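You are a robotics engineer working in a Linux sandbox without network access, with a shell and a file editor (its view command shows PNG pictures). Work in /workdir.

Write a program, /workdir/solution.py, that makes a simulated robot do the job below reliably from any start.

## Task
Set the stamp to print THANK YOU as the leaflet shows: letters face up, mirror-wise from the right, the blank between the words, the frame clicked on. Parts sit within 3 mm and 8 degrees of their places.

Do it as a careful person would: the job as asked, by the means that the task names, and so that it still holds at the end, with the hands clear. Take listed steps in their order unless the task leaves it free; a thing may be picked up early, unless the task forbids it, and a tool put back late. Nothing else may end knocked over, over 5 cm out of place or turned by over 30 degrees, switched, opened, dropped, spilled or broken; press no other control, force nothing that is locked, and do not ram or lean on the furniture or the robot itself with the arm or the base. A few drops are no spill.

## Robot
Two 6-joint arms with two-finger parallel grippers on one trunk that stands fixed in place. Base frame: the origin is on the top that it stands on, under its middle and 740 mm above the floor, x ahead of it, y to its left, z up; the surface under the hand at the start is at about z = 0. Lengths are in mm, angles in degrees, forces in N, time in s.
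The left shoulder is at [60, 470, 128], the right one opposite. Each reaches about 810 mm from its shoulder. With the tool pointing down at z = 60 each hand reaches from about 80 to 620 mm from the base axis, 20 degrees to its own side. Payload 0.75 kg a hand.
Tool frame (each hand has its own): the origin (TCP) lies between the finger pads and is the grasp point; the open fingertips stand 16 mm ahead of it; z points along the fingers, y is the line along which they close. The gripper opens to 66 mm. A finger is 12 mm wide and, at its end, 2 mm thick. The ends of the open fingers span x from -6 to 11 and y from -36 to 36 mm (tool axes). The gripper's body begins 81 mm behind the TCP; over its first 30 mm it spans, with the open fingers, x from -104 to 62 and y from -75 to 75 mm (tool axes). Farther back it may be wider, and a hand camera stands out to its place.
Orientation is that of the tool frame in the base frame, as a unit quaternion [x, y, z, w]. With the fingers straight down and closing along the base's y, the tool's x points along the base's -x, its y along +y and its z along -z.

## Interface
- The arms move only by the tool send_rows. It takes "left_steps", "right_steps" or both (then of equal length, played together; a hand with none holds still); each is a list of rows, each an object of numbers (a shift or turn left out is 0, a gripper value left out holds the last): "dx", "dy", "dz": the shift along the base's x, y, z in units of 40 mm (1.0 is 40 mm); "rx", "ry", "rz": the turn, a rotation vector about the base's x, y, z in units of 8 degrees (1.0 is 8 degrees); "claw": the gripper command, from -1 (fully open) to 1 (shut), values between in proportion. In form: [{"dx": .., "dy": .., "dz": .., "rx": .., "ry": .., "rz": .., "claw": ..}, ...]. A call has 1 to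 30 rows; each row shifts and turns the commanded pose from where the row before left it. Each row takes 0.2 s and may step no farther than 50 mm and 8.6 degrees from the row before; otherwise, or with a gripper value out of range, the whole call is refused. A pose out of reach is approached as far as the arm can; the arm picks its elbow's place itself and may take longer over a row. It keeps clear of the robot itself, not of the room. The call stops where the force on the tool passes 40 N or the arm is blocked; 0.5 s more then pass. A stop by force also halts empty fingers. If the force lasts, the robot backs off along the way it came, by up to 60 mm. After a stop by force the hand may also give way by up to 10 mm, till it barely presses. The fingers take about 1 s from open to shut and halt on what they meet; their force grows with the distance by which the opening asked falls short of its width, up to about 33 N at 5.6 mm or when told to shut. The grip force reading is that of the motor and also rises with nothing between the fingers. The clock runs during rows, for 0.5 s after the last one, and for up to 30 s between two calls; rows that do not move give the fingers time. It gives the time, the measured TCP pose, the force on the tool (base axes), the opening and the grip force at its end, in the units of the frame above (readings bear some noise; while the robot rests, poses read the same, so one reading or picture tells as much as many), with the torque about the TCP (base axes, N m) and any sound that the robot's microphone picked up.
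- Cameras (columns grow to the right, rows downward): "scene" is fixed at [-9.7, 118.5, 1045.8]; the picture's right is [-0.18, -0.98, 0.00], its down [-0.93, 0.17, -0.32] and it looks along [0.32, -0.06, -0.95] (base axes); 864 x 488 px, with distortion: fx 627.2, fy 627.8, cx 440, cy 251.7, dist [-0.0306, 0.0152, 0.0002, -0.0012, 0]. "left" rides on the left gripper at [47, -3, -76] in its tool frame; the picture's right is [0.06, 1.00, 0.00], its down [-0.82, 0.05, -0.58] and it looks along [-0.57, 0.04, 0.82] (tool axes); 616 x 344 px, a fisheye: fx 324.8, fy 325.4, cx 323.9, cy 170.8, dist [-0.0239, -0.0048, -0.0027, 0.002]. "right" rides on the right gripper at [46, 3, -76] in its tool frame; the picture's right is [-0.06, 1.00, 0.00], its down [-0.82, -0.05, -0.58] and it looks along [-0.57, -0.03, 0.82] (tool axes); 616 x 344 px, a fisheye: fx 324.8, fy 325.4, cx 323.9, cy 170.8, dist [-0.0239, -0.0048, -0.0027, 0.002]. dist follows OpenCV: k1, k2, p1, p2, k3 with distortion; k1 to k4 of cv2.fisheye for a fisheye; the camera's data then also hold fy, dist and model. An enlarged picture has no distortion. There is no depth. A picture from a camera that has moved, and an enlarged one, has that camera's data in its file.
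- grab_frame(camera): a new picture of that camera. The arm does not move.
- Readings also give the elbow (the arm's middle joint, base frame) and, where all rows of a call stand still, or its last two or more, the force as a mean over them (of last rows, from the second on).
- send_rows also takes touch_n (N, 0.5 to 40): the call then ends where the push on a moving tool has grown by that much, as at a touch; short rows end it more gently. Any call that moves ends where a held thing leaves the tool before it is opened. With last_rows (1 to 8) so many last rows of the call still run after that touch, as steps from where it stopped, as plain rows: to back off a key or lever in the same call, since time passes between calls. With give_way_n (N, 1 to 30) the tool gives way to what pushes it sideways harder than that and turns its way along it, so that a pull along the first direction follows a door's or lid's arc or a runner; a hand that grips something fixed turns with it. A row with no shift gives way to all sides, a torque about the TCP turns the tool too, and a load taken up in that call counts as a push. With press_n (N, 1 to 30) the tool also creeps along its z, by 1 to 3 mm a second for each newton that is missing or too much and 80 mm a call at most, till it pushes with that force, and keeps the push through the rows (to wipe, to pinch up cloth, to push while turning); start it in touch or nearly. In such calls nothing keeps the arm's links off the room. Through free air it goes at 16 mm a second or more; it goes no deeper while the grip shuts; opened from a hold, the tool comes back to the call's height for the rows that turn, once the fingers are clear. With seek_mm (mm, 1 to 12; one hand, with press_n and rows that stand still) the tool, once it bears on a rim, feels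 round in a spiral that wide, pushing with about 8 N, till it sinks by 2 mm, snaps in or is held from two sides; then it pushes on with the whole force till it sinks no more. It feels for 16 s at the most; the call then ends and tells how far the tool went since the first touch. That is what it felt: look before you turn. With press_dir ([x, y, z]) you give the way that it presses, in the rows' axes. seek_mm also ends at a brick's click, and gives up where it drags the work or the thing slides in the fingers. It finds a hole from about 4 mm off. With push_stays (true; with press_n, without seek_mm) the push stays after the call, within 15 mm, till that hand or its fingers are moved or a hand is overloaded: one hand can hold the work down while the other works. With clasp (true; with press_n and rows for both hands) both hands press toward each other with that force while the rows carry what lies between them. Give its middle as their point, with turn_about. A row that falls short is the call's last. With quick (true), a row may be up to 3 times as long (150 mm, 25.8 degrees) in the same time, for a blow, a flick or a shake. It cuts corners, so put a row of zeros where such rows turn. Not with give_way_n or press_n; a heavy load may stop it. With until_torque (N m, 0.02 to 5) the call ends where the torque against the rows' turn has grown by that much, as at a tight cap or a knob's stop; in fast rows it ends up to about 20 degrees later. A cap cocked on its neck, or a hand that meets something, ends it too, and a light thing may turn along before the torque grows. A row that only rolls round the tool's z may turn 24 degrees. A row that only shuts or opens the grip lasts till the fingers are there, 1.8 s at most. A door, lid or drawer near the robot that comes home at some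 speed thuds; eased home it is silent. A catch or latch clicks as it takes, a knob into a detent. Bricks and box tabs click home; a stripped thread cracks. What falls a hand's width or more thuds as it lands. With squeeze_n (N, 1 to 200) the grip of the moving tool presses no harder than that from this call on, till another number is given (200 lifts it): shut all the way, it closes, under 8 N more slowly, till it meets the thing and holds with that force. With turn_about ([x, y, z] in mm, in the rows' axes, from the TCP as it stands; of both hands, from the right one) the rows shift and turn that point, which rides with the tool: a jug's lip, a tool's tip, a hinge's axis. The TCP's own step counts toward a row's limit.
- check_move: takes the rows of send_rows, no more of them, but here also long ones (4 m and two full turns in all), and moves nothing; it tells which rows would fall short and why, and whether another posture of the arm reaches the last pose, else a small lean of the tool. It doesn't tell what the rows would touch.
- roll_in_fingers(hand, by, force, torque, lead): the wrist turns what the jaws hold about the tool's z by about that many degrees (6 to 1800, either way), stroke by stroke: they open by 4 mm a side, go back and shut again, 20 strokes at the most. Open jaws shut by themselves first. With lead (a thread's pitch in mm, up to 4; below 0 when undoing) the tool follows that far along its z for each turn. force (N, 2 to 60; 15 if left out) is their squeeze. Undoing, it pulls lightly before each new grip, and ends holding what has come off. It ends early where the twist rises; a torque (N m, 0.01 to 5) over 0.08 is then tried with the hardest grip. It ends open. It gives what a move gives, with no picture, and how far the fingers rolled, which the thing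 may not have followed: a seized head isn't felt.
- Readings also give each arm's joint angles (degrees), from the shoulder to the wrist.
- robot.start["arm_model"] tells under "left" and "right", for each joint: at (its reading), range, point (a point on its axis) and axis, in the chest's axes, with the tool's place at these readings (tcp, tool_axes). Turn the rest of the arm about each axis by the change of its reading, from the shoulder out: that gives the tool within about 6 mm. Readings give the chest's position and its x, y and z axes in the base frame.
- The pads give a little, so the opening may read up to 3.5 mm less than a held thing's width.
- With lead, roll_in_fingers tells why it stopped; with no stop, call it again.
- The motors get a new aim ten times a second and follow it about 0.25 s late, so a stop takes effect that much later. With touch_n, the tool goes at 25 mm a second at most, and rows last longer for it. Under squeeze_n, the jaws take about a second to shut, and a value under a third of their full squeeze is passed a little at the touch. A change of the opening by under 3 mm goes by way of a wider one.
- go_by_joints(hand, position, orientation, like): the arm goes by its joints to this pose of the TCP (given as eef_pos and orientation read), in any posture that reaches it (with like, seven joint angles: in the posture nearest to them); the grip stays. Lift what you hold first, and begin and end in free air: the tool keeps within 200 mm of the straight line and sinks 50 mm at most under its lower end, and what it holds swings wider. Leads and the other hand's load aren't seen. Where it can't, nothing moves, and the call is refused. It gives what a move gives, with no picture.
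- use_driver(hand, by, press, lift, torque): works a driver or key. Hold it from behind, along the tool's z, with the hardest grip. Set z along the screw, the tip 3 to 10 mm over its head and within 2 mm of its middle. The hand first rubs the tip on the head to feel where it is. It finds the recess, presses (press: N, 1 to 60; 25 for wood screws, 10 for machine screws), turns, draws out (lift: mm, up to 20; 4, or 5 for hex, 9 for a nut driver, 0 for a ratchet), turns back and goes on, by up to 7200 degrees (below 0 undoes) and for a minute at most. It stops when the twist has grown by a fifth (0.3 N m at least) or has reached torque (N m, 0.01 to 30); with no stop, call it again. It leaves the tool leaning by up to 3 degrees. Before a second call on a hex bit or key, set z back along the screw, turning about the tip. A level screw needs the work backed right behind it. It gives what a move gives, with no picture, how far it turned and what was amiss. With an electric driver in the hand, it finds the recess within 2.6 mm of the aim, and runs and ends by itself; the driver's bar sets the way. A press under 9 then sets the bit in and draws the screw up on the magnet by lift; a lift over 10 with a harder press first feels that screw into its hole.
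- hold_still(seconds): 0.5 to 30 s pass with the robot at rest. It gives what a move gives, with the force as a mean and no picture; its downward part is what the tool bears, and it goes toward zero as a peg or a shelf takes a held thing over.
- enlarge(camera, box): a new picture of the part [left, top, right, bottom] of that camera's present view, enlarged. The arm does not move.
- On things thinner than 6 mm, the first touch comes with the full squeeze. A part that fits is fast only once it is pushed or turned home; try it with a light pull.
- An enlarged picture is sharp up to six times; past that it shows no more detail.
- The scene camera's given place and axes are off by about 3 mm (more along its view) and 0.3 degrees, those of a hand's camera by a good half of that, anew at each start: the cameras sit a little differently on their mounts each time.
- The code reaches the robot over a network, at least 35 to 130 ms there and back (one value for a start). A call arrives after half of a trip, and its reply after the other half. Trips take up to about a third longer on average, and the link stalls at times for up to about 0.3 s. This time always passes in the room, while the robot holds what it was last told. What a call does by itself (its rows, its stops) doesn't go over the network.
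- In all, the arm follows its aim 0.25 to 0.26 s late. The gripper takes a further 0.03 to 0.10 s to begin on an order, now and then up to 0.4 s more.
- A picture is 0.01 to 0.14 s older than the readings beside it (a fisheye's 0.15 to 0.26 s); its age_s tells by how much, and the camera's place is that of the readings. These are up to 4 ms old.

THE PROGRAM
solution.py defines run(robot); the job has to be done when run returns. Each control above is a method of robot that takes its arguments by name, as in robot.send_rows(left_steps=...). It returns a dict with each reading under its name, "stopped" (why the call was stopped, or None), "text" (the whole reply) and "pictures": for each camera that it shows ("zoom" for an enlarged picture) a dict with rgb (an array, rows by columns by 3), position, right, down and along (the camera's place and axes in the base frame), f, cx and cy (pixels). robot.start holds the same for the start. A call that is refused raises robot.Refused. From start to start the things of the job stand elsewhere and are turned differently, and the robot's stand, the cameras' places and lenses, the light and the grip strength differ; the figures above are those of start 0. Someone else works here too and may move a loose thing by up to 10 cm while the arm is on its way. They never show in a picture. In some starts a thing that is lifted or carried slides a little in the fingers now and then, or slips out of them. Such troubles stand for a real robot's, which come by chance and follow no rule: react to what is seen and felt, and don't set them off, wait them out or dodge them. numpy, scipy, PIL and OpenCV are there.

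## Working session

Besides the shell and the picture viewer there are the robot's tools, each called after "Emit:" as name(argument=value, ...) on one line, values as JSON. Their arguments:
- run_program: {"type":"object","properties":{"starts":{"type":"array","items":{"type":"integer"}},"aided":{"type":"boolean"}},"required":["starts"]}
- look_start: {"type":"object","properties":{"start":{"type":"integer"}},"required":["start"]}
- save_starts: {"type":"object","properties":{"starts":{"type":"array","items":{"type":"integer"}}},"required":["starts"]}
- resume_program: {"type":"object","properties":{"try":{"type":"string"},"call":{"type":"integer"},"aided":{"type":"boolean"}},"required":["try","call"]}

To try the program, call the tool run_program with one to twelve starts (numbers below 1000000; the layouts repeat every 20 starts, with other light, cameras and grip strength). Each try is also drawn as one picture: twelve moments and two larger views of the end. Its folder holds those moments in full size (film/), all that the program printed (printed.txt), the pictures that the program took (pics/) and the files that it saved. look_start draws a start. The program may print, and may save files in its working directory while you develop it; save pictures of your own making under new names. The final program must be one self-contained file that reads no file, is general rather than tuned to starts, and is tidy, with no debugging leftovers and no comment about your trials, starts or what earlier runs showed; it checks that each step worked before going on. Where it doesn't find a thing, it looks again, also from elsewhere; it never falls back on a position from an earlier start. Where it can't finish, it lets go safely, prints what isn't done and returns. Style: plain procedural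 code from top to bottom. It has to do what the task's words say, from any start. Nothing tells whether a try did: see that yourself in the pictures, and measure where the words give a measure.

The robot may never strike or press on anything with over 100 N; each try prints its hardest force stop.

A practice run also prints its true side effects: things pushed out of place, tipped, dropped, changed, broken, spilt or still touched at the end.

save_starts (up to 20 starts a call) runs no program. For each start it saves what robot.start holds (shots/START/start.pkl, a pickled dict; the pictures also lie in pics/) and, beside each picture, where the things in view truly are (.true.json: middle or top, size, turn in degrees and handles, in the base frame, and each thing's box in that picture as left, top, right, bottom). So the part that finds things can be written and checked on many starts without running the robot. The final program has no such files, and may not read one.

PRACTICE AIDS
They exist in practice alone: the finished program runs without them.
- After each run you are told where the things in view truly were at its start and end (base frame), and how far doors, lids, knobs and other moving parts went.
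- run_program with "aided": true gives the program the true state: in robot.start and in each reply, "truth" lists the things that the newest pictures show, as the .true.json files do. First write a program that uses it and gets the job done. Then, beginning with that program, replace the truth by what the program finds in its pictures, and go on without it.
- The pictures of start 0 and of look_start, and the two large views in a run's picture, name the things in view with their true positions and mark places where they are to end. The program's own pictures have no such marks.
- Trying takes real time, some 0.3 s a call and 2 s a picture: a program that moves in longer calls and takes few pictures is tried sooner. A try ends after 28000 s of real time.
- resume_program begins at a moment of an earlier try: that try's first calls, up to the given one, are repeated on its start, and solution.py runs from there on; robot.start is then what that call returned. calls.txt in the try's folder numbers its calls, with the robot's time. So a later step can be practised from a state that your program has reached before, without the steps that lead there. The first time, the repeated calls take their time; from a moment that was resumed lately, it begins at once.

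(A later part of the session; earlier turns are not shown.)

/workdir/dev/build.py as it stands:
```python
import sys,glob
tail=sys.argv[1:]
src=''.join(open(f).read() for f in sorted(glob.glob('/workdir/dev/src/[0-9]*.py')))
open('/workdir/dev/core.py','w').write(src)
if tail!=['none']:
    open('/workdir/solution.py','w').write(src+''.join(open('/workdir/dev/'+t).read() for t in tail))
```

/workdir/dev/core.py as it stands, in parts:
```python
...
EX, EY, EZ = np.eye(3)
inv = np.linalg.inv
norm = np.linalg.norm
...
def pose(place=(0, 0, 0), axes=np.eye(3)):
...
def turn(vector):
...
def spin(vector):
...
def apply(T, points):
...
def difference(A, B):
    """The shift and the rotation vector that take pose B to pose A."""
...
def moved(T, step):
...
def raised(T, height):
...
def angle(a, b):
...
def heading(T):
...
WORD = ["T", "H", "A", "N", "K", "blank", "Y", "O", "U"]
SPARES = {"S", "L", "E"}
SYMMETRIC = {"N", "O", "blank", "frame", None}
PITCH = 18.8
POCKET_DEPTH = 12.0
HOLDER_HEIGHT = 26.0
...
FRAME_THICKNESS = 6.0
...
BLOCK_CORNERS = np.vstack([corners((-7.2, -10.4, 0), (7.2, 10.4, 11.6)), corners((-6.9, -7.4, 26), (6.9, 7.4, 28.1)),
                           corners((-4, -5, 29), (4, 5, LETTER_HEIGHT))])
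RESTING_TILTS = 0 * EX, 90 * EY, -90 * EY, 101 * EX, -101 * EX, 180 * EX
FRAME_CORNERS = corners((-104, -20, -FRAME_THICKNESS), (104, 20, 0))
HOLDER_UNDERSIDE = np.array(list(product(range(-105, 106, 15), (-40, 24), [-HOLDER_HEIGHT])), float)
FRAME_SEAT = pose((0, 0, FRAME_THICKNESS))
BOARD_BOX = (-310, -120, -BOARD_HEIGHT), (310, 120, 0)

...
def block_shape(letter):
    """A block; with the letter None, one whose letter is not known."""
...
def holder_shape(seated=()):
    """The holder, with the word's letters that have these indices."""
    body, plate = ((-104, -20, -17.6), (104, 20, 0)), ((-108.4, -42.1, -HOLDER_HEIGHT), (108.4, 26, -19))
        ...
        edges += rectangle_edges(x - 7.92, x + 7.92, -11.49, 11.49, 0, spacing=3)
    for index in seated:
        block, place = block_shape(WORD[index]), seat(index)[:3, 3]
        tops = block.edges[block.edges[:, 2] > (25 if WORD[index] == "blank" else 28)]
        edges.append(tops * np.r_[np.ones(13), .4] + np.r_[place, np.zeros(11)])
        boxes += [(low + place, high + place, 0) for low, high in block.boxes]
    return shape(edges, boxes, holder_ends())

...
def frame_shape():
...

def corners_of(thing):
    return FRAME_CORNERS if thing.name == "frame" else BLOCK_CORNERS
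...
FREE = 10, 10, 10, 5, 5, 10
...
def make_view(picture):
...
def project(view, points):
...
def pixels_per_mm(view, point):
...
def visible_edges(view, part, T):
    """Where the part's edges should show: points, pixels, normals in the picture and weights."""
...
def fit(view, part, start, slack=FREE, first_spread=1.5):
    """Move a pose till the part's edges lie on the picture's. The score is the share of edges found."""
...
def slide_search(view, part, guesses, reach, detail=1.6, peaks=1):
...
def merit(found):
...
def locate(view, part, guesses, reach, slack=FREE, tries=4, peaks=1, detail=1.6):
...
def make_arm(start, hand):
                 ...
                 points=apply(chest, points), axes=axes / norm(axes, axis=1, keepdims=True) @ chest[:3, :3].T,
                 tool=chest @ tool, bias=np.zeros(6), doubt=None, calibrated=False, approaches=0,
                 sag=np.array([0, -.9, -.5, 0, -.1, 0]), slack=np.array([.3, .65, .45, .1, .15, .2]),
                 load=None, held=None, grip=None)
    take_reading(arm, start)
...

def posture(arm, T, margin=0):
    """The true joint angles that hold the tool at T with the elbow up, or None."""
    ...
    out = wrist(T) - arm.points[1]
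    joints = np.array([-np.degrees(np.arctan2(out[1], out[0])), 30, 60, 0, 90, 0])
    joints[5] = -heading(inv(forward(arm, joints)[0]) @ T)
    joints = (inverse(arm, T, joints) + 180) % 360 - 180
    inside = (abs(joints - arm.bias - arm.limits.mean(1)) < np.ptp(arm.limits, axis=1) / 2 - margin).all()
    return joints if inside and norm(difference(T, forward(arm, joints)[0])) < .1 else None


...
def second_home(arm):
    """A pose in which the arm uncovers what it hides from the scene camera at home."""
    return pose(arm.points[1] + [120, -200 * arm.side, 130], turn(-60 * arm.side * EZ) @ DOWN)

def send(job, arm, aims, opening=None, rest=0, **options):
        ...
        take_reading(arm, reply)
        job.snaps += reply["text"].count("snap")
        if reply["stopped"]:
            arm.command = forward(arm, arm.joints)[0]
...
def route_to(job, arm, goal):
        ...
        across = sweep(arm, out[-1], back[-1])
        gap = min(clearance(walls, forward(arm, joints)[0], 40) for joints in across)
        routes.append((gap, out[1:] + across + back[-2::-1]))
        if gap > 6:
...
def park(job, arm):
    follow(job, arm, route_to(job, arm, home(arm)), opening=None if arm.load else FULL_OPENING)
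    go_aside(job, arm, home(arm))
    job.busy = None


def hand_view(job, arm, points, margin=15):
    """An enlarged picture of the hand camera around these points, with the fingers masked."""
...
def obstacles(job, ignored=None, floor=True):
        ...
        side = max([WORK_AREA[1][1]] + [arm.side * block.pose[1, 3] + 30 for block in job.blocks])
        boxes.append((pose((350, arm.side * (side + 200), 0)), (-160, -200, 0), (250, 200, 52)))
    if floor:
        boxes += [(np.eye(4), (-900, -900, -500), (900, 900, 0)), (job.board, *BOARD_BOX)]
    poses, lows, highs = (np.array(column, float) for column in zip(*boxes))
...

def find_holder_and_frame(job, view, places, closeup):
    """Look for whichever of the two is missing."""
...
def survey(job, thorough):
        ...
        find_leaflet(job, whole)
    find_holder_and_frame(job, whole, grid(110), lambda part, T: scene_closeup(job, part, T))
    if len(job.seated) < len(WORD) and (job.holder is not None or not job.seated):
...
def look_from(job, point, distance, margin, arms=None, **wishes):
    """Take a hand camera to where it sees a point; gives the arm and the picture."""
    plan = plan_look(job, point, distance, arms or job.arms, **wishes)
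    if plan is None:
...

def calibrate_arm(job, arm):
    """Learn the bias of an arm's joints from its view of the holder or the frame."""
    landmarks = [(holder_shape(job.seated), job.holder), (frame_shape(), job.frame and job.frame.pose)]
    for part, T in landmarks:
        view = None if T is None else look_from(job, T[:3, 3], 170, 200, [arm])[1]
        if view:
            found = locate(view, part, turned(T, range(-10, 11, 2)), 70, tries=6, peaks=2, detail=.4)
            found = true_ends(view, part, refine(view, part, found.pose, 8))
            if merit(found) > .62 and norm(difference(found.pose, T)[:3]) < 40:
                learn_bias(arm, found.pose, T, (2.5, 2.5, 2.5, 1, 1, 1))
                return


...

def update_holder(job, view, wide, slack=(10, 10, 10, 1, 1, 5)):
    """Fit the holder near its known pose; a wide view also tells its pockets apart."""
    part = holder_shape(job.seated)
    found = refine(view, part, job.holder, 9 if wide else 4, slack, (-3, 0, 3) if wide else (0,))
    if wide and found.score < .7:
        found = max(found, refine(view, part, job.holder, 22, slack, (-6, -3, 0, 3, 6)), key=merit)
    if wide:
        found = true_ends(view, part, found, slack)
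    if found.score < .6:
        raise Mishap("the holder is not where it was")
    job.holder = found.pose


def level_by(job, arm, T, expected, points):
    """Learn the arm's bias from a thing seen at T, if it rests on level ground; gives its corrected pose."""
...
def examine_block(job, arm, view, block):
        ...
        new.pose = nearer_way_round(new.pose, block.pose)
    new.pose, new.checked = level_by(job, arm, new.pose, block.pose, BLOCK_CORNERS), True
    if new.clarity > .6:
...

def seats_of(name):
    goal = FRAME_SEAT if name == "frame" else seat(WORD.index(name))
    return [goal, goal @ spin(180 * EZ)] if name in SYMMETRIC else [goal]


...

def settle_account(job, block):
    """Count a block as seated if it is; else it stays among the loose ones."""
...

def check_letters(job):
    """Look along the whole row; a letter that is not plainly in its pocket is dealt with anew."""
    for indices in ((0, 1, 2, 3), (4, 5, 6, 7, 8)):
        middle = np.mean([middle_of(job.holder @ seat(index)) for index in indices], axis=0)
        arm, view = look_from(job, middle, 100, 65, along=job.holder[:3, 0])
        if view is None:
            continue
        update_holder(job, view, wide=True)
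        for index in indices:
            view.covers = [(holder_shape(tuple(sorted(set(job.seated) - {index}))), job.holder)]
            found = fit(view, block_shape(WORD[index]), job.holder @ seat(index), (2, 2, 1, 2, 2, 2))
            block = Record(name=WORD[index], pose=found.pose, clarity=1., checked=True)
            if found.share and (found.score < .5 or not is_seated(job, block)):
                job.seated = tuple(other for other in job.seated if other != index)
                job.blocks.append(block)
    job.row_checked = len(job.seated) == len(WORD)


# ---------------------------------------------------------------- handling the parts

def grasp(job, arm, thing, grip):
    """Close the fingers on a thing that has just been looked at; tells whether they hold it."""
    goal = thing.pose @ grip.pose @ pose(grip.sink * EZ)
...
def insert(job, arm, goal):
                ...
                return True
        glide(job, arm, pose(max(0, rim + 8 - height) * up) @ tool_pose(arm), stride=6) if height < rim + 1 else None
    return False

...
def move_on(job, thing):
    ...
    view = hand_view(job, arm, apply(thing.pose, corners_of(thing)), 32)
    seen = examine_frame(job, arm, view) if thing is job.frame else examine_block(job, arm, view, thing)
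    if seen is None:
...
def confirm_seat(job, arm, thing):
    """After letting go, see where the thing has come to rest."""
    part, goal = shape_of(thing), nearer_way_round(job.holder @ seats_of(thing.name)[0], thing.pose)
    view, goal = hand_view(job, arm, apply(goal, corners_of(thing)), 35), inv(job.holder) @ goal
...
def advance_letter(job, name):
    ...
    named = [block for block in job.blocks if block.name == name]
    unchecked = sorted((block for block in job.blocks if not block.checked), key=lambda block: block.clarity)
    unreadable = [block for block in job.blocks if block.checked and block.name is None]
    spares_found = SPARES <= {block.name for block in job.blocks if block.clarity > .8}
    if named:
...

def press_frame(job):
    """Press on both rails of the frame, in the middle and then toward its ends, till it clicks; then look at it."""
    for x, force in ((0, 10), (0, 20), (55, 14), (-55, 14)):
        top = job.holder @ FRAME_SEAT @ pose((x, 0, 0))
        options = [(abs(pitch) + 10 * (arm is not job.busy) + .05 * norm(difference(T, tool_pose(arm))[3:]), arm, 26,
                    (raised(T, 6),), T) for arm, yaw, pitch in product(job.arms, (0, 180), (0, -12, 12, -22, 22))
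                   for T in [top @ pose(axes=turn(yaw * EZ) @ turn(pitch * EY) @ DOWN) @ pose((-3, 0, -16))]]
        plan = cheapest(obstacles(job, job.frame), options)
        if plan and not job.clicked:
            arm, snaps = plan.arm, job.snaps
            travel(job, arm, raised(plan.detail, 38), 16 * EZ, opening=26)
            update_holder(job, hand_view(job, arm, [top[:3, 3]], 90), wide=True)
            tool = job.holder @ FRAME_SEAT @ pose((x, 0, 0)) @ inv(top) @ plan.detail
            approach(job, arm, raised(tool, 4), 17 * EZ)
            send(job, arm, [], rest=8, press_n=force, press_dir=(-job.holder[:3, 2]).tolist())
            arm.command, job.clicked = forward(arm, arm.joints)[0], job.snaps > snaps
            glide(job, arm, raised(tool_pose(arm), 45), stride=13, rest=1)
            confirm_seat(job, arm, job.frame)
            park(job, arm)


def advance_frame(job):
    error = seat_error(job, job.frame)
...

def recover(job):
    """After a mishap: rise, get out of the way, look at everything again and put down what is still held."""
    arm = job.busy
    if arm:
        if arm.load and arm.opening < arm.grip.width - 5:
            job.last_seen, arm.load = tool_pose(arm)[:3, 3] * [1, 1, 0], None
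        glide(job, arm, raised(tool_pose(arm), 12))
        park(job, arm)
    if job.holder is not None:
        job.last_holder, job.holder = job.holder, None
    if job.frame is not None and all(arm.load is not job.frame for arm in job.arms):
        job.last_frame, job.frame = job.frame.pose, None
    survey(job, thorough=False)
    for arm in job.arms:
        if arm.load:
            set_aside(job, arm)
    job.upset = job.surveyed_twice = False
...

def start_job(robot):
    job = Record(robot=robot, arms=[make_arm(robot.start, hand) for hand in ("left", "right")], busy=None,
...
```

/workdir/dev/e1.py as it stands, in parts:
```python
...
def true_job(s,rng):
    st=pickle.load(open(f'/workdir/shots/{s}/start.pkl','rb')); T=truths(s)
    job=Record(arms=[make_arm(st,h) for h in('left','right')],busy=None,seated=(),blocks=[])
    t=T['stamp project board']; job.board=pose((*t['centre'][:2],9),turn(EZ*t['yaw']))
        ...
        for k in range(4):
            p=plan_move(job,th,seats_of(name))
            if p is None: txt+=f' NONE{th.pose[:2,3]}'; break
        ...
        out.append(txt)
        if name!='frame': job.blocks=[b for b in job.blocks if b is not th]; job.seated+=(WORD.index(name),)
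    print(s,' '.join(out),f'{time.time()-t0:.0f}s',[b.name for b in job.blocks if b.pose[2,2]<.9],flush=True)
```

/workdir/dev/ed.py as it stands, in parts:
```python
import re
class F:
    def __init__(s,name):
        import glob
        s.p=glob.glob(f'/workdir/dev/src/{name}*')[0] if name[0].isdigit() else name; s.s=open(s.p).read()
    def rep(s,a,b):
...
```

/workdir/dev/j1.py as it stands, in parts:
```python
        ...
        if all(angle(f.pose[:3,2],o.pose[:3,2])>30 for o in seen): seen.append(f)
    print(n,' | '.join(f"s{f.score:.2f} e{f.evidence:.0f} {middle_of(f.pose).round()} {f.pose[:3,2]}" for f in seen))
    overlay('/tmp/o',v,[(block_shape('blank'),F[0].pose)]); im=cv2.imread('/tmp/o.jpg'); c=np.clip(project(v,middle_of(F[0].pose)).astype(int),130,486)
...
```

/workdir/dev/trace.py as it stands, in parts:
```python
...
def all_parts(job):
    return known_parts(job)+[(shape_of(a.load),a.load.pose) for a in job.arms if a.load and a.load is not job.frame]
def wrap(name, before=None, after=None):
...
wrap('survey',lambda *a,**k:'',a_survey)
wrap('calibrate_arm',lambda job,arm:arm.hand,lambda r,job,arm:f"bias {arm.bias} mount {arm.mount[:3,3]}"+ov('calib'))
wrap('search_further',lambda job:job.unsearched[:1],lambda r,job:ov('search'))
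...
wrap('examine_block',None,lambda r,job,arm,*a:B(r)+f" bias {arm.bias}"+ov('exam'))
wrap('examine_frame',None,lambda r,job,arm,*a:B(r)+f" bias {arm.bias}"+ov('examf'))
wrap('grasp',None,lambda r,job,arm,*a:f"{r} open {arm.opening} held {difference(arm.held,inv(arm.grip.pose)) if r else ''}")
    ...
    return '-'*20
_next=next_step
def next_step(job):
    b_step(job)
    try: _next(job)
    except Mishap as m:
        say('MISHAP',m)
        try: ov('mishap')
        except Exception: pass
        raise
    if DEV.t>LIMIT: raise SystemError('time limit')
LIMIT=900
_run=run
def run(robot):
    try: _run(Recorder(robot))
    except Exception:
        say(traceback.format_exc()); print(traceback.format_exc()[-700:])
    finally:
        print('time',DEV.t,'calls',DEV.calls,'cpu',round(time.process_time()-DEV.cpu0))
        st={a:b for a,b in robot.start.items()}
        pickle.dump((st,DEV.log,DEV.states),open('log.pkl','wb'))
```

```bash
cd /workdir; grep -l press_frame runs/012*/log.txt; for r in $(grep -l press_frame runs/012*/log.txt); do n=$(grep -m1 'check_letters' $r | sed -E 's/\[ *([0-9]+).*/\1/'); bash dev/lg.sh $(basename $(dirname $r)) $n 9999 | head -50; done
```

```text
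runs/012_start23/log.txt
[380 761.7s ] = confirm_seat [0.1 0.5 0.3 0.7 -0.7 -0.3] seated (0, 1, 2, 3, 4, 5, 6, 7, 8) sc [0.77, 0.77, 0.9]
[380 761.7s ] check_letters 
[384 766.5s ] = check_letters (0, 1, 2, 3, 4, 5, 6, 7, 8)
[384 766.5s ] move_on frame [389.1 -32.2 24.5] h-89.3 z[-0.01, -0.01, 1.0] cl0.00 sc0.00
[384 766.5s ] = plan_move right cost 23 seat True grip [28. 0. 8.5] h180.0 z[0.0, 0.0, -1.0] tool [389.4 -60.3 32.6] h90.7 z[0.01, 0.01, -1.0] -> [214.9 38.5 50.7] h-9.5 z[0.01, 0.0, -1.0]
[385 772.0s ] = approach [1.3 -0.2 2.8]
[386 772.0s ] = ex_frame frame [386.6 -35.5 15.3] h-89.4 z[-0.04, 0.0, 1.0] cl0.00 sc0.00 bias [1.9 2.1 -1.5 -5.9 1. -1.3]
[387 774.9s ] = approach [0.8 -1.9 -0.5]
[388 777.4s ] = approach [-1.1 0.1 -0.7]
[389 779.0s ] = grasp True open 38.9 held [-0.1 0.1 -0.7 -0.1 -0.1 0.1]
[391 789.0s ] = approach [0.4 0.4 -0.6]
[392 789.0s ] = cmp W err [-1.8 -1. 48.2 -2.9 2.2 -0.6] held [-2.2 0.2 -2.7 3.4 0.8 0.6] sc [0.87, 0.74, 0.75]
[393 792.1s ] = approach [-1. -2.1 -2.2]
[394 794.1s ] = approach [-0.1 0.5 0.8]
[395 794.1s ] = cmp err [1.7 0.5 23. -0.8 0.5 0.1] held [-2.2 0.2 -2.6 3.2 0.7 0.6] sc [0.87, 0.75, 0.77]
[396 796.5s ] = approach [-1.3 0.5 0.7]
[397 796.5s ] = cmp err [2.8 0.5 21.8 -0.2 -0.1 -0.1] held [-1.9 0.2 -2.6 3.3 0.6 0.6] sc [0.88, 0.78, 0.78]
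[398 799.0s ] = approach [-0.3 -1. -0.6]
[399 799.0s ] = cmp err [2.2 1.9 20.7 0.2 0.5 0.3] held [-2.2 0.2 -2.6 3.2 0.7 0.6] sc [0.85, 0.74, 0.74]
[400 801.6s ] = approach [0.1 -0.2 -0.5]
[401 801.6s ] = cmp err [1.7 0.6 21. 2.2 0.2 -0.1] held [-2.2 0.2 -2.6 3.3 0.7 0.6] sc [0.86, 0.72, 0.74]
[402 804.2s ] = approach [0.4 -0.5 -0.9]
[403 804.2s ] = cmp err [1.3 2.3 20.7 -2.2 0.4 -0.1] held [-2.2 0.2 -2.6 3.3 0.7 0.6] sc [0.86, 0.75, 0.75]
[404 806.8s ] = approach [0. 0.6 1.5]
[405 806.8s ] = cmp err [1.8 0.1 22. -0.1 -0.1 0. ] held [-2.1 0.2 -2.6 3.2 0.6 0.6] sc [0.87, 0.78, 0.78]
[406 809.3s ] = approach [-0.9 -1.8 -1.3]
[407 811.2s ] = approach [1.7 2. 0.2]
[408 813.2s ] = approach [1. 0.6 1.4]
[409 813.2s ] = cmp err [1.1 0.1 22.8 -0.3 0. -0.2] held [-2.2 0.2 -2.5 3.2 0.7 0.6] sc [0.86, 0.78, 0.78]
[411 815.1s ] = cmp err [2. -0. 12.6 -0.3 0.2 -0.1] held [-2.3 0.2 -2.5 3.2 0.7 0.6] sc [0.87, 0.77, 0.77]
[414 819.7s ] = insert True
[415 819.7s ] = confirm_seat [-0.1 0.3 2.6 0.1 0.9 -0.3] seated (0, 1, 2, 3, 4, 5, 6, 7, 8) sc [0.82, 0.82, 0.88]
[415 819.7s ] press_frame 
[416 822.3s ] = approach [0.5 1. -2.4]
[417 822.3s ] MISHAP the holder is not where it was
[417 822.3s ] recover 
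[420 831.2s ] survey 
[424 831.2s ] holder None
[424 831.2s ] frame frame [242. 40. 40.] h170.0 z[-0.01, -0.01, 1.0] cl0.00 sc0.00
[424 831.2s ] search_further [array([460. , -68.3, 0. ])]
[424 831.2s ] survey_again 
[426 846.2s ] survey 
[429 846.2s ] holder None
[429 846.2s ] frame frame [242. 40. 40.] h170.0 z[-0.01, -0.01, 1.0] cl0.00 sc0.00
[431 860.0s ] = search_further 
[431 860.0s ] search_further [array([340. , -341.7, 0. ])]
[433 861.8s ] = search_further 
[433 861.8s ] search_further [array([340. , 341.7, 0. ])]
[437 869.3s ] = search_further 
[437 869.3s ] search_further [array([220. , -341.7, 0. ])]
```

```bash
cd /workdir/dev; cp -r src src_v4; cat > /tmp/p1.py <<'E'
import sys; sys.path.insert(0,'/workdir/dev')
from ed import F
m=F('20')
m.rep('''SPARES = {"S", "L", "E"}''','''PARTS = WORD + ["frame"]
SPARES = {"S", "L", "E"}''')
m.rep('''FRAME_SEAT = pose((0, 0, FRAME_THICKNESS))
''','')
m.cut('seat','''
def seat(name):
    """The pose of a part in the holder: the word's first letter is on the right."""
    return pose((0, 0, FRAME_THICKNESS) if name == "frame" else ((4 - WORD.index(name)) * PITCH, 0, -POCKET_DEPTH))
''')
m.rep('''    """The holder, with the word's letters that have these indices."""''','''    """The holder, with the parts of these names in their seats."""''')
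m.rep('''    for index in seated:
        block, place = block_shape(WORD[index]), seat(index)[:3, 3]
        tops = block.edges[block.edges[:, 2] > (25 if WORD[index] == "blank" else 28)]
        edges.append(tops * np.r_[np.ones(13), .4] + np.r_[place, np.zeros(11)])
        boxes += [(low + place, high + place, 0) for low, high in block.boxes]
''','''    for name in seated:
        part, place = shape_of(name), seat(name)[:3, 3]
        lowest, weight = {"frame": (-1, 1), "blank": (25, .4)}.get(name, (28, .4))
        edges.append(part.edges[part.edges[:, 2] > lowest] * np.r_[np.ones(13), weight] + np.r_[place, np.zeros(11)])
        boxes += [(low + place, high + place, 0) for low, high in part.boxes]
''')
m.cut('shape_of','''
def shape_of(name):
    return frame_shape() if name == "frame" else block_shape(name)
''')
m.cut('corners_of','''
def corners_of(name):
    return FRAME_CORNERS if name == "frame" else BLOCK_CORNERS
''')
import re,glob
for f in glob.glob('/workdir/dev/src/*.py')+['/workdir/dev/trace.py']:
    s=open(f).read()
    s=re.sub(r'(shape_of|corners_of|grips_of)\((thing|arm\.load|a\.load)\)',r'\1(\2.name)',s)
    s=s.replace('def grips_of(thing.name):\n    return frame_grips() if thing.name ==','def grips_of(name):\n    return frame_grips() if name ==')
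    open(f,'w').write(s)

m=F('40')
m.rep('''    joints = np.array([-np.degrees(np.arctan2(out[1], out[0])), 30, 60, 0, 90, 0])
    joints[5] = -heading(inv(forward(arm, joints)[0]) @ T)
''','''    joints = np.array([-arm.side * np.degrees(np.arctan2(out[1], out[0])), 30, 60, 0, 90, 0])
    joints[5] = -arm.side * heading(inv(forward(arm, joints)[0]) @ T)
''')
m.rep('''    return joints if inside and norm(difference(T, forward(arm, joints)[0])) < .1 else None
''','''    inside &= elbow_room(arm, joints) > 2 * margin
    return joints if inside and norm(difference(T, forward(arm, joints)[0])) < .1 else None
''')
m.rep('''def posture(arm, T, margin=0):''','''def elbow_room(arm, joints):
    """How much farther the elbow may swing out sideways, toward what the cameras don't show."""
    return 70 - arm.side * (joint_lines(arm, joints)[1][2] - arm.points[1])[1]


def posture(arm, T, margin=0):''')
m.rep('''        gap = min(clearance(walls, forward(arm, joints)[0], 40) for joints in across)
''','''        gap = min(min(clearance(walls, forward(arm, joints)[0], 40), elbow_room(arm, joints)) for joints in across)
''')
m.rep('''[120, -200 * arm.side, 130]''','''[150, -240 * arm.side, 130]''')
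m.rep('''        job.snaps += reply["text"].count("snap")
''','''        job.clicked |= job.row_checked and "snap" in reply["text"]
''')
m=F('45')
m.rep('''        boxes.append((pose((350, arm.side * (side + 200), 0)), (-160, -200, 0), (250, 200, 52)))
''','''        boxes.append((pose((350, arm.side * (side + 200), 0)), (-160, -200, 0), (250, 200, 52)))
        boxes.append((foot @ pose((0, 240 * arm.side, 0)), (-900, -100, 0), (900, 100, 900)))
''')
E
python /tmp/p1.py; grep -n "seat(\|seated\|FRAME_SEAT" src/4*.py src/5*.py src/7*.py trace.py | cut -c1-170; python - <<'E'
import pickle
st=pickle.load(open('/workdir/shots/0/start.pkl','rb'))
for h in('left','right'): print(st['arm_model'][h]['axis'],st['arm_model'][h]['point'],st['arm_model'][h]['range'],st['arm_model'][h]['tool_axes'])
E
```

```text
src/45_plan.py:31:    parts = [(holder_shape(job.seated), job.holder), (leaflet_shape(), job.leaflet)]
src/50_survey.py:142:    """Leave out of a block's fit what the larger things and the seated letters cover."""
src/50_survey.py:174:    return unseated(job, view, blocks)
src/50_survey.py:177:def unseated(job, view, blocks):
src/50_survey.py:179:            if all(gap_in_view(view, job.holder @ seat(index), block.pose) > 9 for index in job.seated)]
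src/50_survey.py:267:        T = find_large(view, holder_shape(job.seated), [HOLDER_HEIGHT + 7], places, closeup, job.last_holder)
src/50_survey.py:280:    if len(job.seated) < len(WORD) and (job.holder is not None or not job.seated):
src/70_job.py:16:    landmarks = [(holder_shape(job.seated), job.holder), (frame_shape(), job.frame and job.frame.pose)]
src/70_job.py:53:        if job.holder is not None or not job.seated:
src/70_job.py:60:    part = holder_shape(job.seated)
src/70_job.py:94:    found = unseated(job, view, find_blocks(view, guesses, 25, FREE))
src/70_job.py:96:        found = distinct(view, found + unseated(job, view, find_blocks(view, [any_poses(middle)], 25, LOOSE)))
src/70_job.py:120:    goal = FRAME_SEAT if name == "frame" else seat(WORD.index(name))
src/70_job.py:130:def is_seated(job, thing):
src/70_job.py:136:    """Count a block as seated if it is; else it stays among the loose ones."""
src/70_job.py:137:    if block.name in WORD and is_seated(job, block):
src/70_job.py:138:        job.seated = tuple(sorted({*job.seated, WORD.index(block.name)}))
src/70_job.py:148:        middle = np.mean([middle_of(job.holder @ seat(index)) for index in indices], axis=0)
src/70_job.py:154:            view.covers = [(holder_shape(tuple(sorted(set(job.seated) - {index}))), job.holder)]
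src/70_job.py:155:            found = fit(view, block_shape(WORD[index]), job.holder @ seat(index), (2, 2, 1, 2, 2, 2))
src/70_job.py:157:            if found.share and (found.score < .5 or not is_seated(job, block)):
src/70_job.py:158:                job.seated = tuple(other for other in job.seated if other != index)
src/70_job.py:160:    job.row_checked = len(job.seated) == len(WORD)
src/70_job.py:213:def compare_with_seat(job, arm, goal, wide):
src/70_job.py:219:    view.covers = [(holder_shape(job.seated), job.holder)] * (not wide)
src/70_job.py:241:    seen = compare_with_seat(job, arm, goal, wide=True)
src/70_job.py:250:            seen = compare_with_seat(job, arm, goal, wide=False)
src/70_job.py:254:            seen = compare_with_seat(job, arm, goal, wide=False)
src/70_job.py:311:        confirm_seat(job, arm, seen)
src/70_job.py:317:def confirm_seat(job, arm, thing):
src/70_job.py:322:    view.covers = [(holder_shape(job.seated), job.holder)]
src/70_job.py:344:    if unchecked and (not job.unsearched or len(job.blocks) + len(job.seated) >= BLOCK_COUNT and job.surveyed_twice):
src/70_job.py:363:        top = job.holder @ FRAME_SEAT @ pose((x, 0, 0))
src/70_job.py:372:            tool = job.holder @ FRAME_SEAT @ pose((x, 0, 0)) @ inv(top) @ plan.detail
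src/70_job.py:377:            confirm_seat(job, arm, job.frame)
src/70_job.py:411:    missing = [name for index, name in enumerate(WORD) if index not in job.seated]
src/70_job.py:431:                 board=None, leaflet=None, holder=None, frame=None, blocks=[], seated=(),
src/70_job.py:455:    missing = [name for index, name in enumerate(WORD) if index not in job.seated]
trace.py:80:wrap('confirm_seat',None,lambda r,job,arm,t:f"{seat_error(job,t)} seated {job.seated} sc {DEV.sc[-3:]}"+ov('conf'))
trace.py:81:wrap('check_letters',lambda *a:'',lambda r,job:f"{job.seated}"+ov('row'))
[[0.0, 0.0, -1.0], [0.7672, 0.6414, 0.0], [0.0, 0.0, 0.0], [0.7672, 0.6414, 0.0], [-0.6354, 0.76, -0.1367], [0.7672, 0.6414, -0.0008], [0.0145, -0.0162, 0.9998]] [[60.0, 470.0, -48.0], [60.0, 470.0, 0.0], [60.0, 470.0, 0.0], [121.3, 396.7, 290.6], [248.4, 244.7, 317.9], [311.9, 168.7, 331.6], [310.4, 170.4, 226.9]] [[-175.0, 175.0], [-104.0, 70.0], [0.0, 0.0], [2.0, 178.0], [-175.0, 175.0], [-105.0, 126.0], [-175.0, 175.0]] [[-0.9999, 0.0049, 0.0138], [0.0051, 0.9999, 0.0161], [-0.0137, 0.0162, -0.9998]]
[[0.0, 0.0, 1.0], [-0.875, 0.4841, 0.0], [0.0, 0.0, 0.0], [-0.875, 0.4841, 0.0], [0.4692, 0.8481, 0.246], [-0.8752, 0.4838, 0.0012], [-0.0123, -0.0197, -0.9997]] [[60.0, -470.0, -48.0], [60.0, -470.0, 0.0], [60.0, -470.0, 0.0], [138.2, -328.6, 259.7], [232.1, -159.0, 308.9], [279.0, -74.2, 333.5], [277.7, -76.2, 228.8]] [[-175.0, 175.0], [-104.0, 70.0], [0.0, 0.0], [2.0, 178.0], [-175.0, 175.0], [-105.0, 126.0], [-175.0, 175.0]] [[-0.9999, -0.0085, 0.0117], [-0.0087, 0.9998, -0.0196], [-0.0115, -0.0197, -0.9997]]
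```

```bash
cd /workdir/dev; cat > /tmp/p2.py <<'E'
import sys; sys.path.insert(0,'/workdir/dev')
from ed import F
m=F('50')
m.rep('''            if all(gap_in_view(view, job.holder @ seat(index), block.pose) > 9 for index in job.seated)]''',
'''            if all(gap_in_view(view, job.holder @ seat(name), block.pose) > 9 for name in job.seated)]''')
m.cut('find_large','''
def find_large(job, view, part, heights, places, closeup, known):
    """The holder or the frame, looked for first where it was: its pose, or None."""
    for height in [None] * (known is not None) + heights:
        rough = known if height is None else search(view, part, pose(height * EZ), .3, places).pose
        close = closeup(part, rough)
        close.covers = [(frame_shape(), job.frame.pose)] if job.frame else []
        found = true_ends(close, part, refine(close, part, rough, 12, yaws=(-2, 0, 2)))
        if height is None and found.score > .75 and found.share > .25:
            return found.pose
        if merit(found) > max(.68, .8 - .5 * stands_out(close, part, found.pose)):
            return found.pose
    return None
''')
m.cut('find_holder_and_frame','''
def frame_missing(job):
    return job.frame is None and "frame" not in job.seated


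def find_frame_and_holder(job, view, places, closeup):
    """Look for whichever of the two is missing."""
    if frame_missing(job):
        T = find_large(job, view, frame_shape(), [20, 50], places, closeup, job.last_frame)
        job.frame = None if T is None else Record(name="frame", pose=settled(job, view, T, FRAME_CORNERS))
    if job.holder is None:
        T = find_large(job, view, holder_shape(job.seated), [HOLDER_HEIGHT + 7], places, closeup, job.last_holder)
        job.holder = None if T is None else settled(job, view, T, HOLDER_UNDERSIDE)
''')
m.rep('find_holder_and_frame(job, whole','find_frame_and_holder(job, whole')
m=F('40')
m.rep('''load=None, held=None''','''load=None, held=None''')
m.rep('''    go_aside(job, arm, home(arm))
    job.busy = None
''','''    go_aside(job, arm, home(arm))
    job.busy = None
    if arm.load:
        arm.load.pose = tool_pose(arm) @ arm.held
''')
m.rep('doubt=None, calibrated=False, approaches=0','doubt=None, approaches=0')
m=F('70')
m.rep('''    plan = plan_look(job, point, distance, arms or job.arms, **wishes)''','''    plan = plan_look(job, point, distance, arms or [arm for arm in job.arms if not arm.load], **wishes)''')
m.rep('find_holder_and_frame','find_frame_and_holder')
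m.cut('calibrate_arm','''
def calibrate_arm(job, arm):
    """Learn the bias of an arm's joints from its view of the holder or the frame."""
    for part, T in ((holder_shape(job.seated), job.holder), (frame_shape(), job.frame.pose)):
        view = look_from(job, T[:3, 3], 170, 200, [arm])[1]
        if view:
            found = locate(view, part, turned(T, range(-10, 11, 2)), 70, tries=6, peaks=2, detail=.4)
            found = true_ends(view, part, refine(view, part, found.pose, 8))
            if merit(found) > .62 and norm(difference(found.pose, T)[:3]) < 40:
                learn_bias(arm, found.pose, T, (2.5, 2.5, 2.5, 1, 1, 1))
                return
''')
m.cut('update_holder','''
def update_holder(job, view, wide, slack=(10, 10, 10, 1, 1, 5)):
    """Fit the holder near its known pose; a wide view also tells its pockets apart."""
    part, fits = holder_shape(job.seated), []
    for reach, yaws in ((9, (-3, 0, 3)), (22, (-6, -3, 0, 3, 6))) if wide else ((4, (0,)), (8, (-2, 0, 2))):
        if all(found.score < .7 for found in fits):
            fits.append(refine(view, part, job.holder, reach, slack, yaws))
    found = max(fits, key=merit)
    if wide:
        found = true_ends(view, part, found, slack)
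    if found.score < .6:
        raise Mishap("the holder is not where it was")
    job.holder = found.pose
''')
m.cut('level_by','''
def level_by(job, arm, T, expected):
    """Learn the arm's bias from a block seen at T, if it rests on level ground; gives its corrected pose."""
    up = T[:3, :3] @ min((turn(tilt)[2] for tilt in RESTING_TILTS), key=lambda way: angle(way, T[2, :3]))
    level = moved(T, np.r_[0, 0, 0, np.degrees(np.cross(up, EZ))])
    lowest, ground = apply(level, BLOCK_CORNERS)[:, 2].min(), surface(job, T[:3, 3])
    if angle(up, EZ) > 4 or abs(lowest - ground) > 7 or abs(board_margin(job, T[:3, 3])) < 12:
        return T
    shift = (expected - T)[:3, 3] * [1, 1, 0]
    doubt = 3 if norm(shift) < 9 else 100
    return learn_bias(arm, T, pose(shift) @ lying_on(ground, level), (doubt, doubt, 1.5, .7, .7, 5))
''')
m.rep('level_by(job, arm, new.pose, block.pose, BLOCK_CORNERS)','level_by(job, arm, new.pose, block.pose)')
m.cut('examine_frame','''
def examine_frame(job, view):
    found = refine(view, frame_shape(), job.frame.pose, 20, yaws=(-4, 0, 4))
    if found.score < .65:
        return None
    job.frame = Record(name="frame", pose=found.pose)
    return job.frame
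''')
m.rep('examine_frame(job, arm, view) if','examine_frame(job, view) if')
m.cut('seats_of','''
def seats_of(name):
    return [seat(name), seat(name) @ spin(180 * EZ)] if name in SYMMETRIC else [seat(name)]
''')
m.cut('is_seated','''
def is_seated(job, thing):
    error, high = seat_error(job, thing), 4.5 if thing.name == "frame" else 2.7
    return norm(error[:2]) < 2.7 and error[2] < high and norm(error[3:]) < 8
''')
m.cut('settle_account','''
def settle_account(job, thing):
    """Count a part as seated if it is; else it stays among the loose ones."""
    if thing.name not in PARTS or not is_seated(job, thing):
        return False
    job.seated = tuple(name for name in PARTS if name in job.seated or name == thing.name)
    job.blocks = [other for other in job.blocks if other is not thing]
    job.frame = None if thing is job.frame else job.frame
    job.last_seen, job.dead_ends = None, 0
    return True
''')
m.cut('check_letters','''
def check_letters(job):
    """Look along the whole row; a letter that is not plainly right in its pocket is dealt with anew."""
    for names in (WORD[:4], WORD[4:]):
        middle = np.mean([middle_of(job.holder @ seat(name)) for name in names], axis=0)
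        view = look_from(job, middle, 100, 65, along=job.holder[:3, 0])[1]
        if view is None:
            continue
        update_holder(job, view, wide=True)
        for name in names:
            others = tuple(other for other in job.seated if other != name)
            view.covers = [(holder_shape(others), job.holder)]
            found = fit(view, block_shape(name), job.holder @ seat(name), (2, 2, 1, 2, 2, 2))
            block = Record(name=name, pose=found.pose, clarity=1., checked=True)
            letter, T, clarity = read_letter(view, found.pose)
            if clarity > .9 and letter != "H":
                block.name, block.pose = letter, T
            if found.share and (found.score < .5 or block.name != name or not is_seated(job, block)):
                job.seated = others
                job.blocks.append(block)
    job.row_checked = True
''')
m.rep('''        glide(job, arm, pose(max(0, rim + 8 - height) * up) @ tool_pose(arm), stride=6) if height < rim + 1 else None
''','''        if height < rim + 1:
            glide(job, arm, pose((rim + 8 - height) * up) @ tool_pose(arm), stride=6)
''')
m.rep('''job.holder @ seats_of(thing.name)[0], thing.pose)''','''job.holder @ seat(thing.name), thing.pose)''')
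m.cut('press_frame','''
def press_frame(job):
    """Press on both rails of the frame, in the middle and then toward its ends, till it clicks."""
    for x, force in ((0, 10), (0, 20), (55, 14), (-55, 14)):
        ways = [seat("frame") @ pose((x, 0, 0), turn(yaw * EZ) @ turn(pitch * EY) @ DOWN) @ pose((-3, 0, -16))
                for yaw, pitch in product((0, 180), (0, -12, 12, -22, 22))]
        plan = cheapest(obstacles(job), [(.05 * norm(difference(job.holder @ way, tool_pose(arm))), arm, 26,
                                          (raised(job.holder @ way, 6),), way) for arm, way in product(job.arms, ways)])
        if plan and not job.clicked:
            arm = plan.arm
            travel(job, arm, raised(job.holder @ plan.detail, 38), 16 * EZ, opening=26)
            update_holder(job, hand_view(job, arm, [job.holder[:3, 3]], 90), wide=True)
            approach(job, arm, raised(job.holder @ plan.detail, 5), 17 * EZ)
            send(job, arm, [], rest=8, press_n=force, press_dir=(-job.holder[:3, 2]).tolist())
            arm.command = forward(arm, arm.joints)[0]
            glide(job, arm, raised(tool_pose(arm), 45), stride=13)
            park(job, arm)
    if not job.clicked:
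        job.dead_ends += 2
        raise Mishap("the frame has not clicked")
''')
m.cut('advance_frame','')
m.cut('recover','''
def recover(job):
    """After a mishap: rise, get out of the way and look at everything again."""
    arm = job.busy
    if arm:
        if arm.load and arm.opening < arm.grip.width - 5:
            job.last_seen, arm.load = tool_pose(arm)[:3, 3] * [1, 1, 0], None
        glide(job, arm, raised(tool_pose(arm), 12))
        park(job, arm)
    if job.holder is not None:
        job.last_holder, job.holder = job.holder, None
    if job.frame is not None and all(arm.load is not job.frame for arm in job.arms):
        job.last_frame, job.frame = job.frame.pose, None
    survey(job, thorough=False)
    job.upset = job.surveyed_twice = False
''')
m.cut('next_step','''
def next_step(job):
    missing = [name for name in WORD if name not in job.seated]
    loaded = [arm for arm in job.arms if arm.load]
    if job.board is None:
        prepare(job)
    elif job.upset:
        recover(job)
    elif job.holder is None or frame_missing(job):
        search_further(job)
    elif loaded:
        set_aside(job, loaded[0])
    elif job.uncalibrated:
        calibrate_arm(job, job.uncalibrated.pop())
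    elif missing:
        advance_letter(job, missing[0])
    elif not job.row_checked:
        check_letters(job)
    elif job.frame:
        move_on(job, job.frame)
    else:
        press_frame(job)
''')
m.cut('start_job','''
def new_job(robot):
    arms = [make_arm(robot.start, hand) for hand in ("left", "right")]
    return Record(robot=robot, arms=arms, uncalibrated=list(arms), busy=None,
                  scene=make_view(robot.start["pictures"]["scene"]), levelling=np.eye(4),
                  board=None, leaflet=None, holder=None, frame=None, blocks=[], seated=(),
                  unsearched=[], phantoms=[], failures=[], last_seen=None, last_holder=None, last_frame=None,
                  dead_ends=0, upset=False, surveyed_twice=False, row_checked=False, clicked=False)


def leave(job):
    """Put down what is still held, and take the hands clear."""
    for arm in job.arms:
        if arm.load:
            set_aside(job, arm)
    if job.busy:
        park(job, job.busy)
''')
m.rep('''def next_step(job):''','''def prepare(job):
    """Take the arms out of the scene camera's view, and find the things."""
    for arm in job.arms:
        go_aside(job, arm, home(arm))
        calibrate_mount(job, arm)
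    level_scene(job)
    survey(job, thorough=False)


def next_step(job):''')
m.cut('run','''
def run(robot):
    job = new_job(robot)
    for _ in range(120):
        if job.clicked or job.dead_ends > 3:
            break
        try:
            next_step(job)
        except (Mishap, robot.Refused) as mishap:
            print("Looking again:", mishap)
            job.upset = True
    try:
        leave(job)
    except (Mishap, robot.Refused) as mishap:
        print("The hands could not be taken clear:", mishap)
    undone = [name for name in PARTS if name not in job.seated] + ["the click"] * (not job.clicked)
    print("Not done: " + ", ".join(undone) if undone else "The stamp is set to THANK YOU and the frame is clicked on.")
''')
m.rep('''    unchecked = sorted((block for block in job.blocks if not block.checked), key=lambda block: block.clarity)
''','''    unchecked = sorted((block for block in job.blocks if not block.checked),
                       key=lambda block: (block.clarity > .8) - block.score / 2)
''')
t=F('/workdir/dev/trace.py')
t.rep("lambda r,job,arm,*a:B(r)+f\" bias {arm.bias}\"+ov('examf')","lambda r,job,*a:B(r)+ov('examf')")
E
python /tmp/p2.py; python build.py none; sed -i 's/job.seated+=(WORD.index(name),)/job.seated+=(name,)/; s/busy=None,seated=()/busy=None,failures=[],seated=()/' e1.py; export OMP_NUM_THREADS=1 OPENBLAS_NUM_THREADS=1; (python e1.py 0 1 2 3 4 5 6 7 8 9 > /tmp/e1a &  python e1.py 10 11 12 13 14 15 16 17 18 19 > /tmp/e1b; wait); cat /tmp/e1a /tmp/e1b
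```

```text
0 TR10 HL38>r9 AR38 NL38>r9 KR9 bR14 Y~R66>l107>r9 OL49 UL43 fR22 24s []
1 TR33 HL9 AR20 NL9 KR11 bL9 YR9 OR9 UL9 fR22 2s []
2 TR9 HL25 AR9 N~L107>r9 KR29 bL23 YR9 OR9 UL26 fR22 7s []
3 TR13 H~L107>l9 AR14 NL9 KL30 bL9 YL9 O~R120>l9 UR30 fR25 15s []
4 TR9 HL28 AR9 NL19 KR9 bR9 Y~L119>l9 OR19 UL10 fR22 10s []
5 TR9 HL44>r16 AR13 NL49 KR9 bR9 YL51 OL33 UL29 fR22 8s []
6 TR9 HL28 AR9 NL19 KR9 bL11 YL9 OR19 UL9 fR22 2s []
7 TR10 HL29 AR9 NL30 KR31 b~L119>r9 YR18 OR9 U~L129>r9 fR22 20s []
8 TR9 HL39 AR9 NL31 KR10 bL24 YL22 OR9 UL17 fR22 2s []
9 TR53 HL28 AR10 NL21 KR15 bL10 YL9 OR19 UL10 fR22 2s []
10 TR11 HR15 A~R107>r9 NL19 KR9 bL10 YL9 OL9 UL10 fR22 11s []
11 TL28 HL24 AR9 NL17 KR9 b~L114>l9 YR17 O~L114>l9 UL9 fR30 16s []
12 TL9 HL9 AR16 NL9 KR9 bL9 YR21 OR9 UL19 fR22 2s []
13 TR9 HR35 AR9 NL44>r16 K~L107>r9 bL38>r9 YL38>r9 OR9 UR51 fR22 17s []
14 TL35 H~L114>r9 AR9 NL19 KR9 bL10 YL9 OR19 UL11 fR22 7s []
15 TL9 HR28 AR24 NL9 KR16 bL9 YR11 O~R119>r9 UR27 fR29 7s []
16 TR9 HL19 AR21 NL10 KR9 bL23 YL9 OR9 UL9 fR22 3s []
17 TR9 HL38>r9 AR9 NL56 KR9 bL34 YL28 OR9 UR22 fR19 7s []
18 TR11 HL37 A~R107>r9 NL14 KR9 bL9 YL9 OR14 UL9 fR22 14s []
19 TR11 HL28 AR9 N~L107>r9 KL50>r9 b~L46>l107>r9 YL9 OR19 UL9 fR22 37s []
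```

```bash
cd /workdir/dev; export OMP_NUM_THREADS=1 OPENBLAS_NUM_THREADS=1; cat > k2.py <<'E'
from j3 import *
R=[]
for d in D:
    v=view_of(d); part=core.block_shape('blank' if d.name=='blank' else None)
    H=core.slide_search(v,core.block_shape(None),resting_poses(d.place),20,1.1,2)
    F=[core.fit(v,part,T,FREE,2) for s,T in H[:12]]
    g=max([f for f in F if right(f.pose,d)],key=lambda f:f.score,default=None); b=max([f for f in F if not right(f.pose,d) and gap_in_view(v,f.pose,d.T)<15],key=lambda f:f.score,default=None)
    R.append(((g.score if g else 0)-(b.score if b else 0),d,g,b,part))
R.sort(key=lambda r:r[0]); rows=[]; seen={}
for gap,d,g,b,part in R:
    key=(d.run,d.name,round(d.place[0])); seen[key]=seen.get(key,0)+1
    if seen[key]>2: continue
    v=view_of(d); c=project(v,middle_of((g or b).pose)); h=int(22*pixels_per_mm(v,middle_of(d.T))); ims=[]
    for f in (None,g,b):
        k=300/(2*h); M=np.float32([[k,0,150-k*c[0]],[0,k,150-k*c[1]]]); im=cv2.warpAffine(v.image.astype(np.uint8),M,(300,300),flags=cv2.INTER_CUBIC)
        if f:
            P,px,n,w=visible_edges(v,part,f.pose)
            for u in px@M[:,:2].T+M[:,2]: cv2.circle(im,(int(u[0]*16),int(u[1]*16)),18,(0,255,0),-1,cv2.LINE_AA,4)
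        cv2.putText(im,f"{f.score:.2f}" if f else f"{d.run[9:]}/{d.n} {d.name} {d.tilt:.0f}",(3,14),0,.5,(255,0,0),1); ims.append(im)
    rows.append(np.hstack(ims))
    if len(rows)==8: break
cv2.imwrite('/workdir/v/hard.png',np.vstack([np.hstack(rows[i:i+2]) for i in range(0,8,2)])[:,:,::-1])
E
python k2.py
```

```text
(no output)
```

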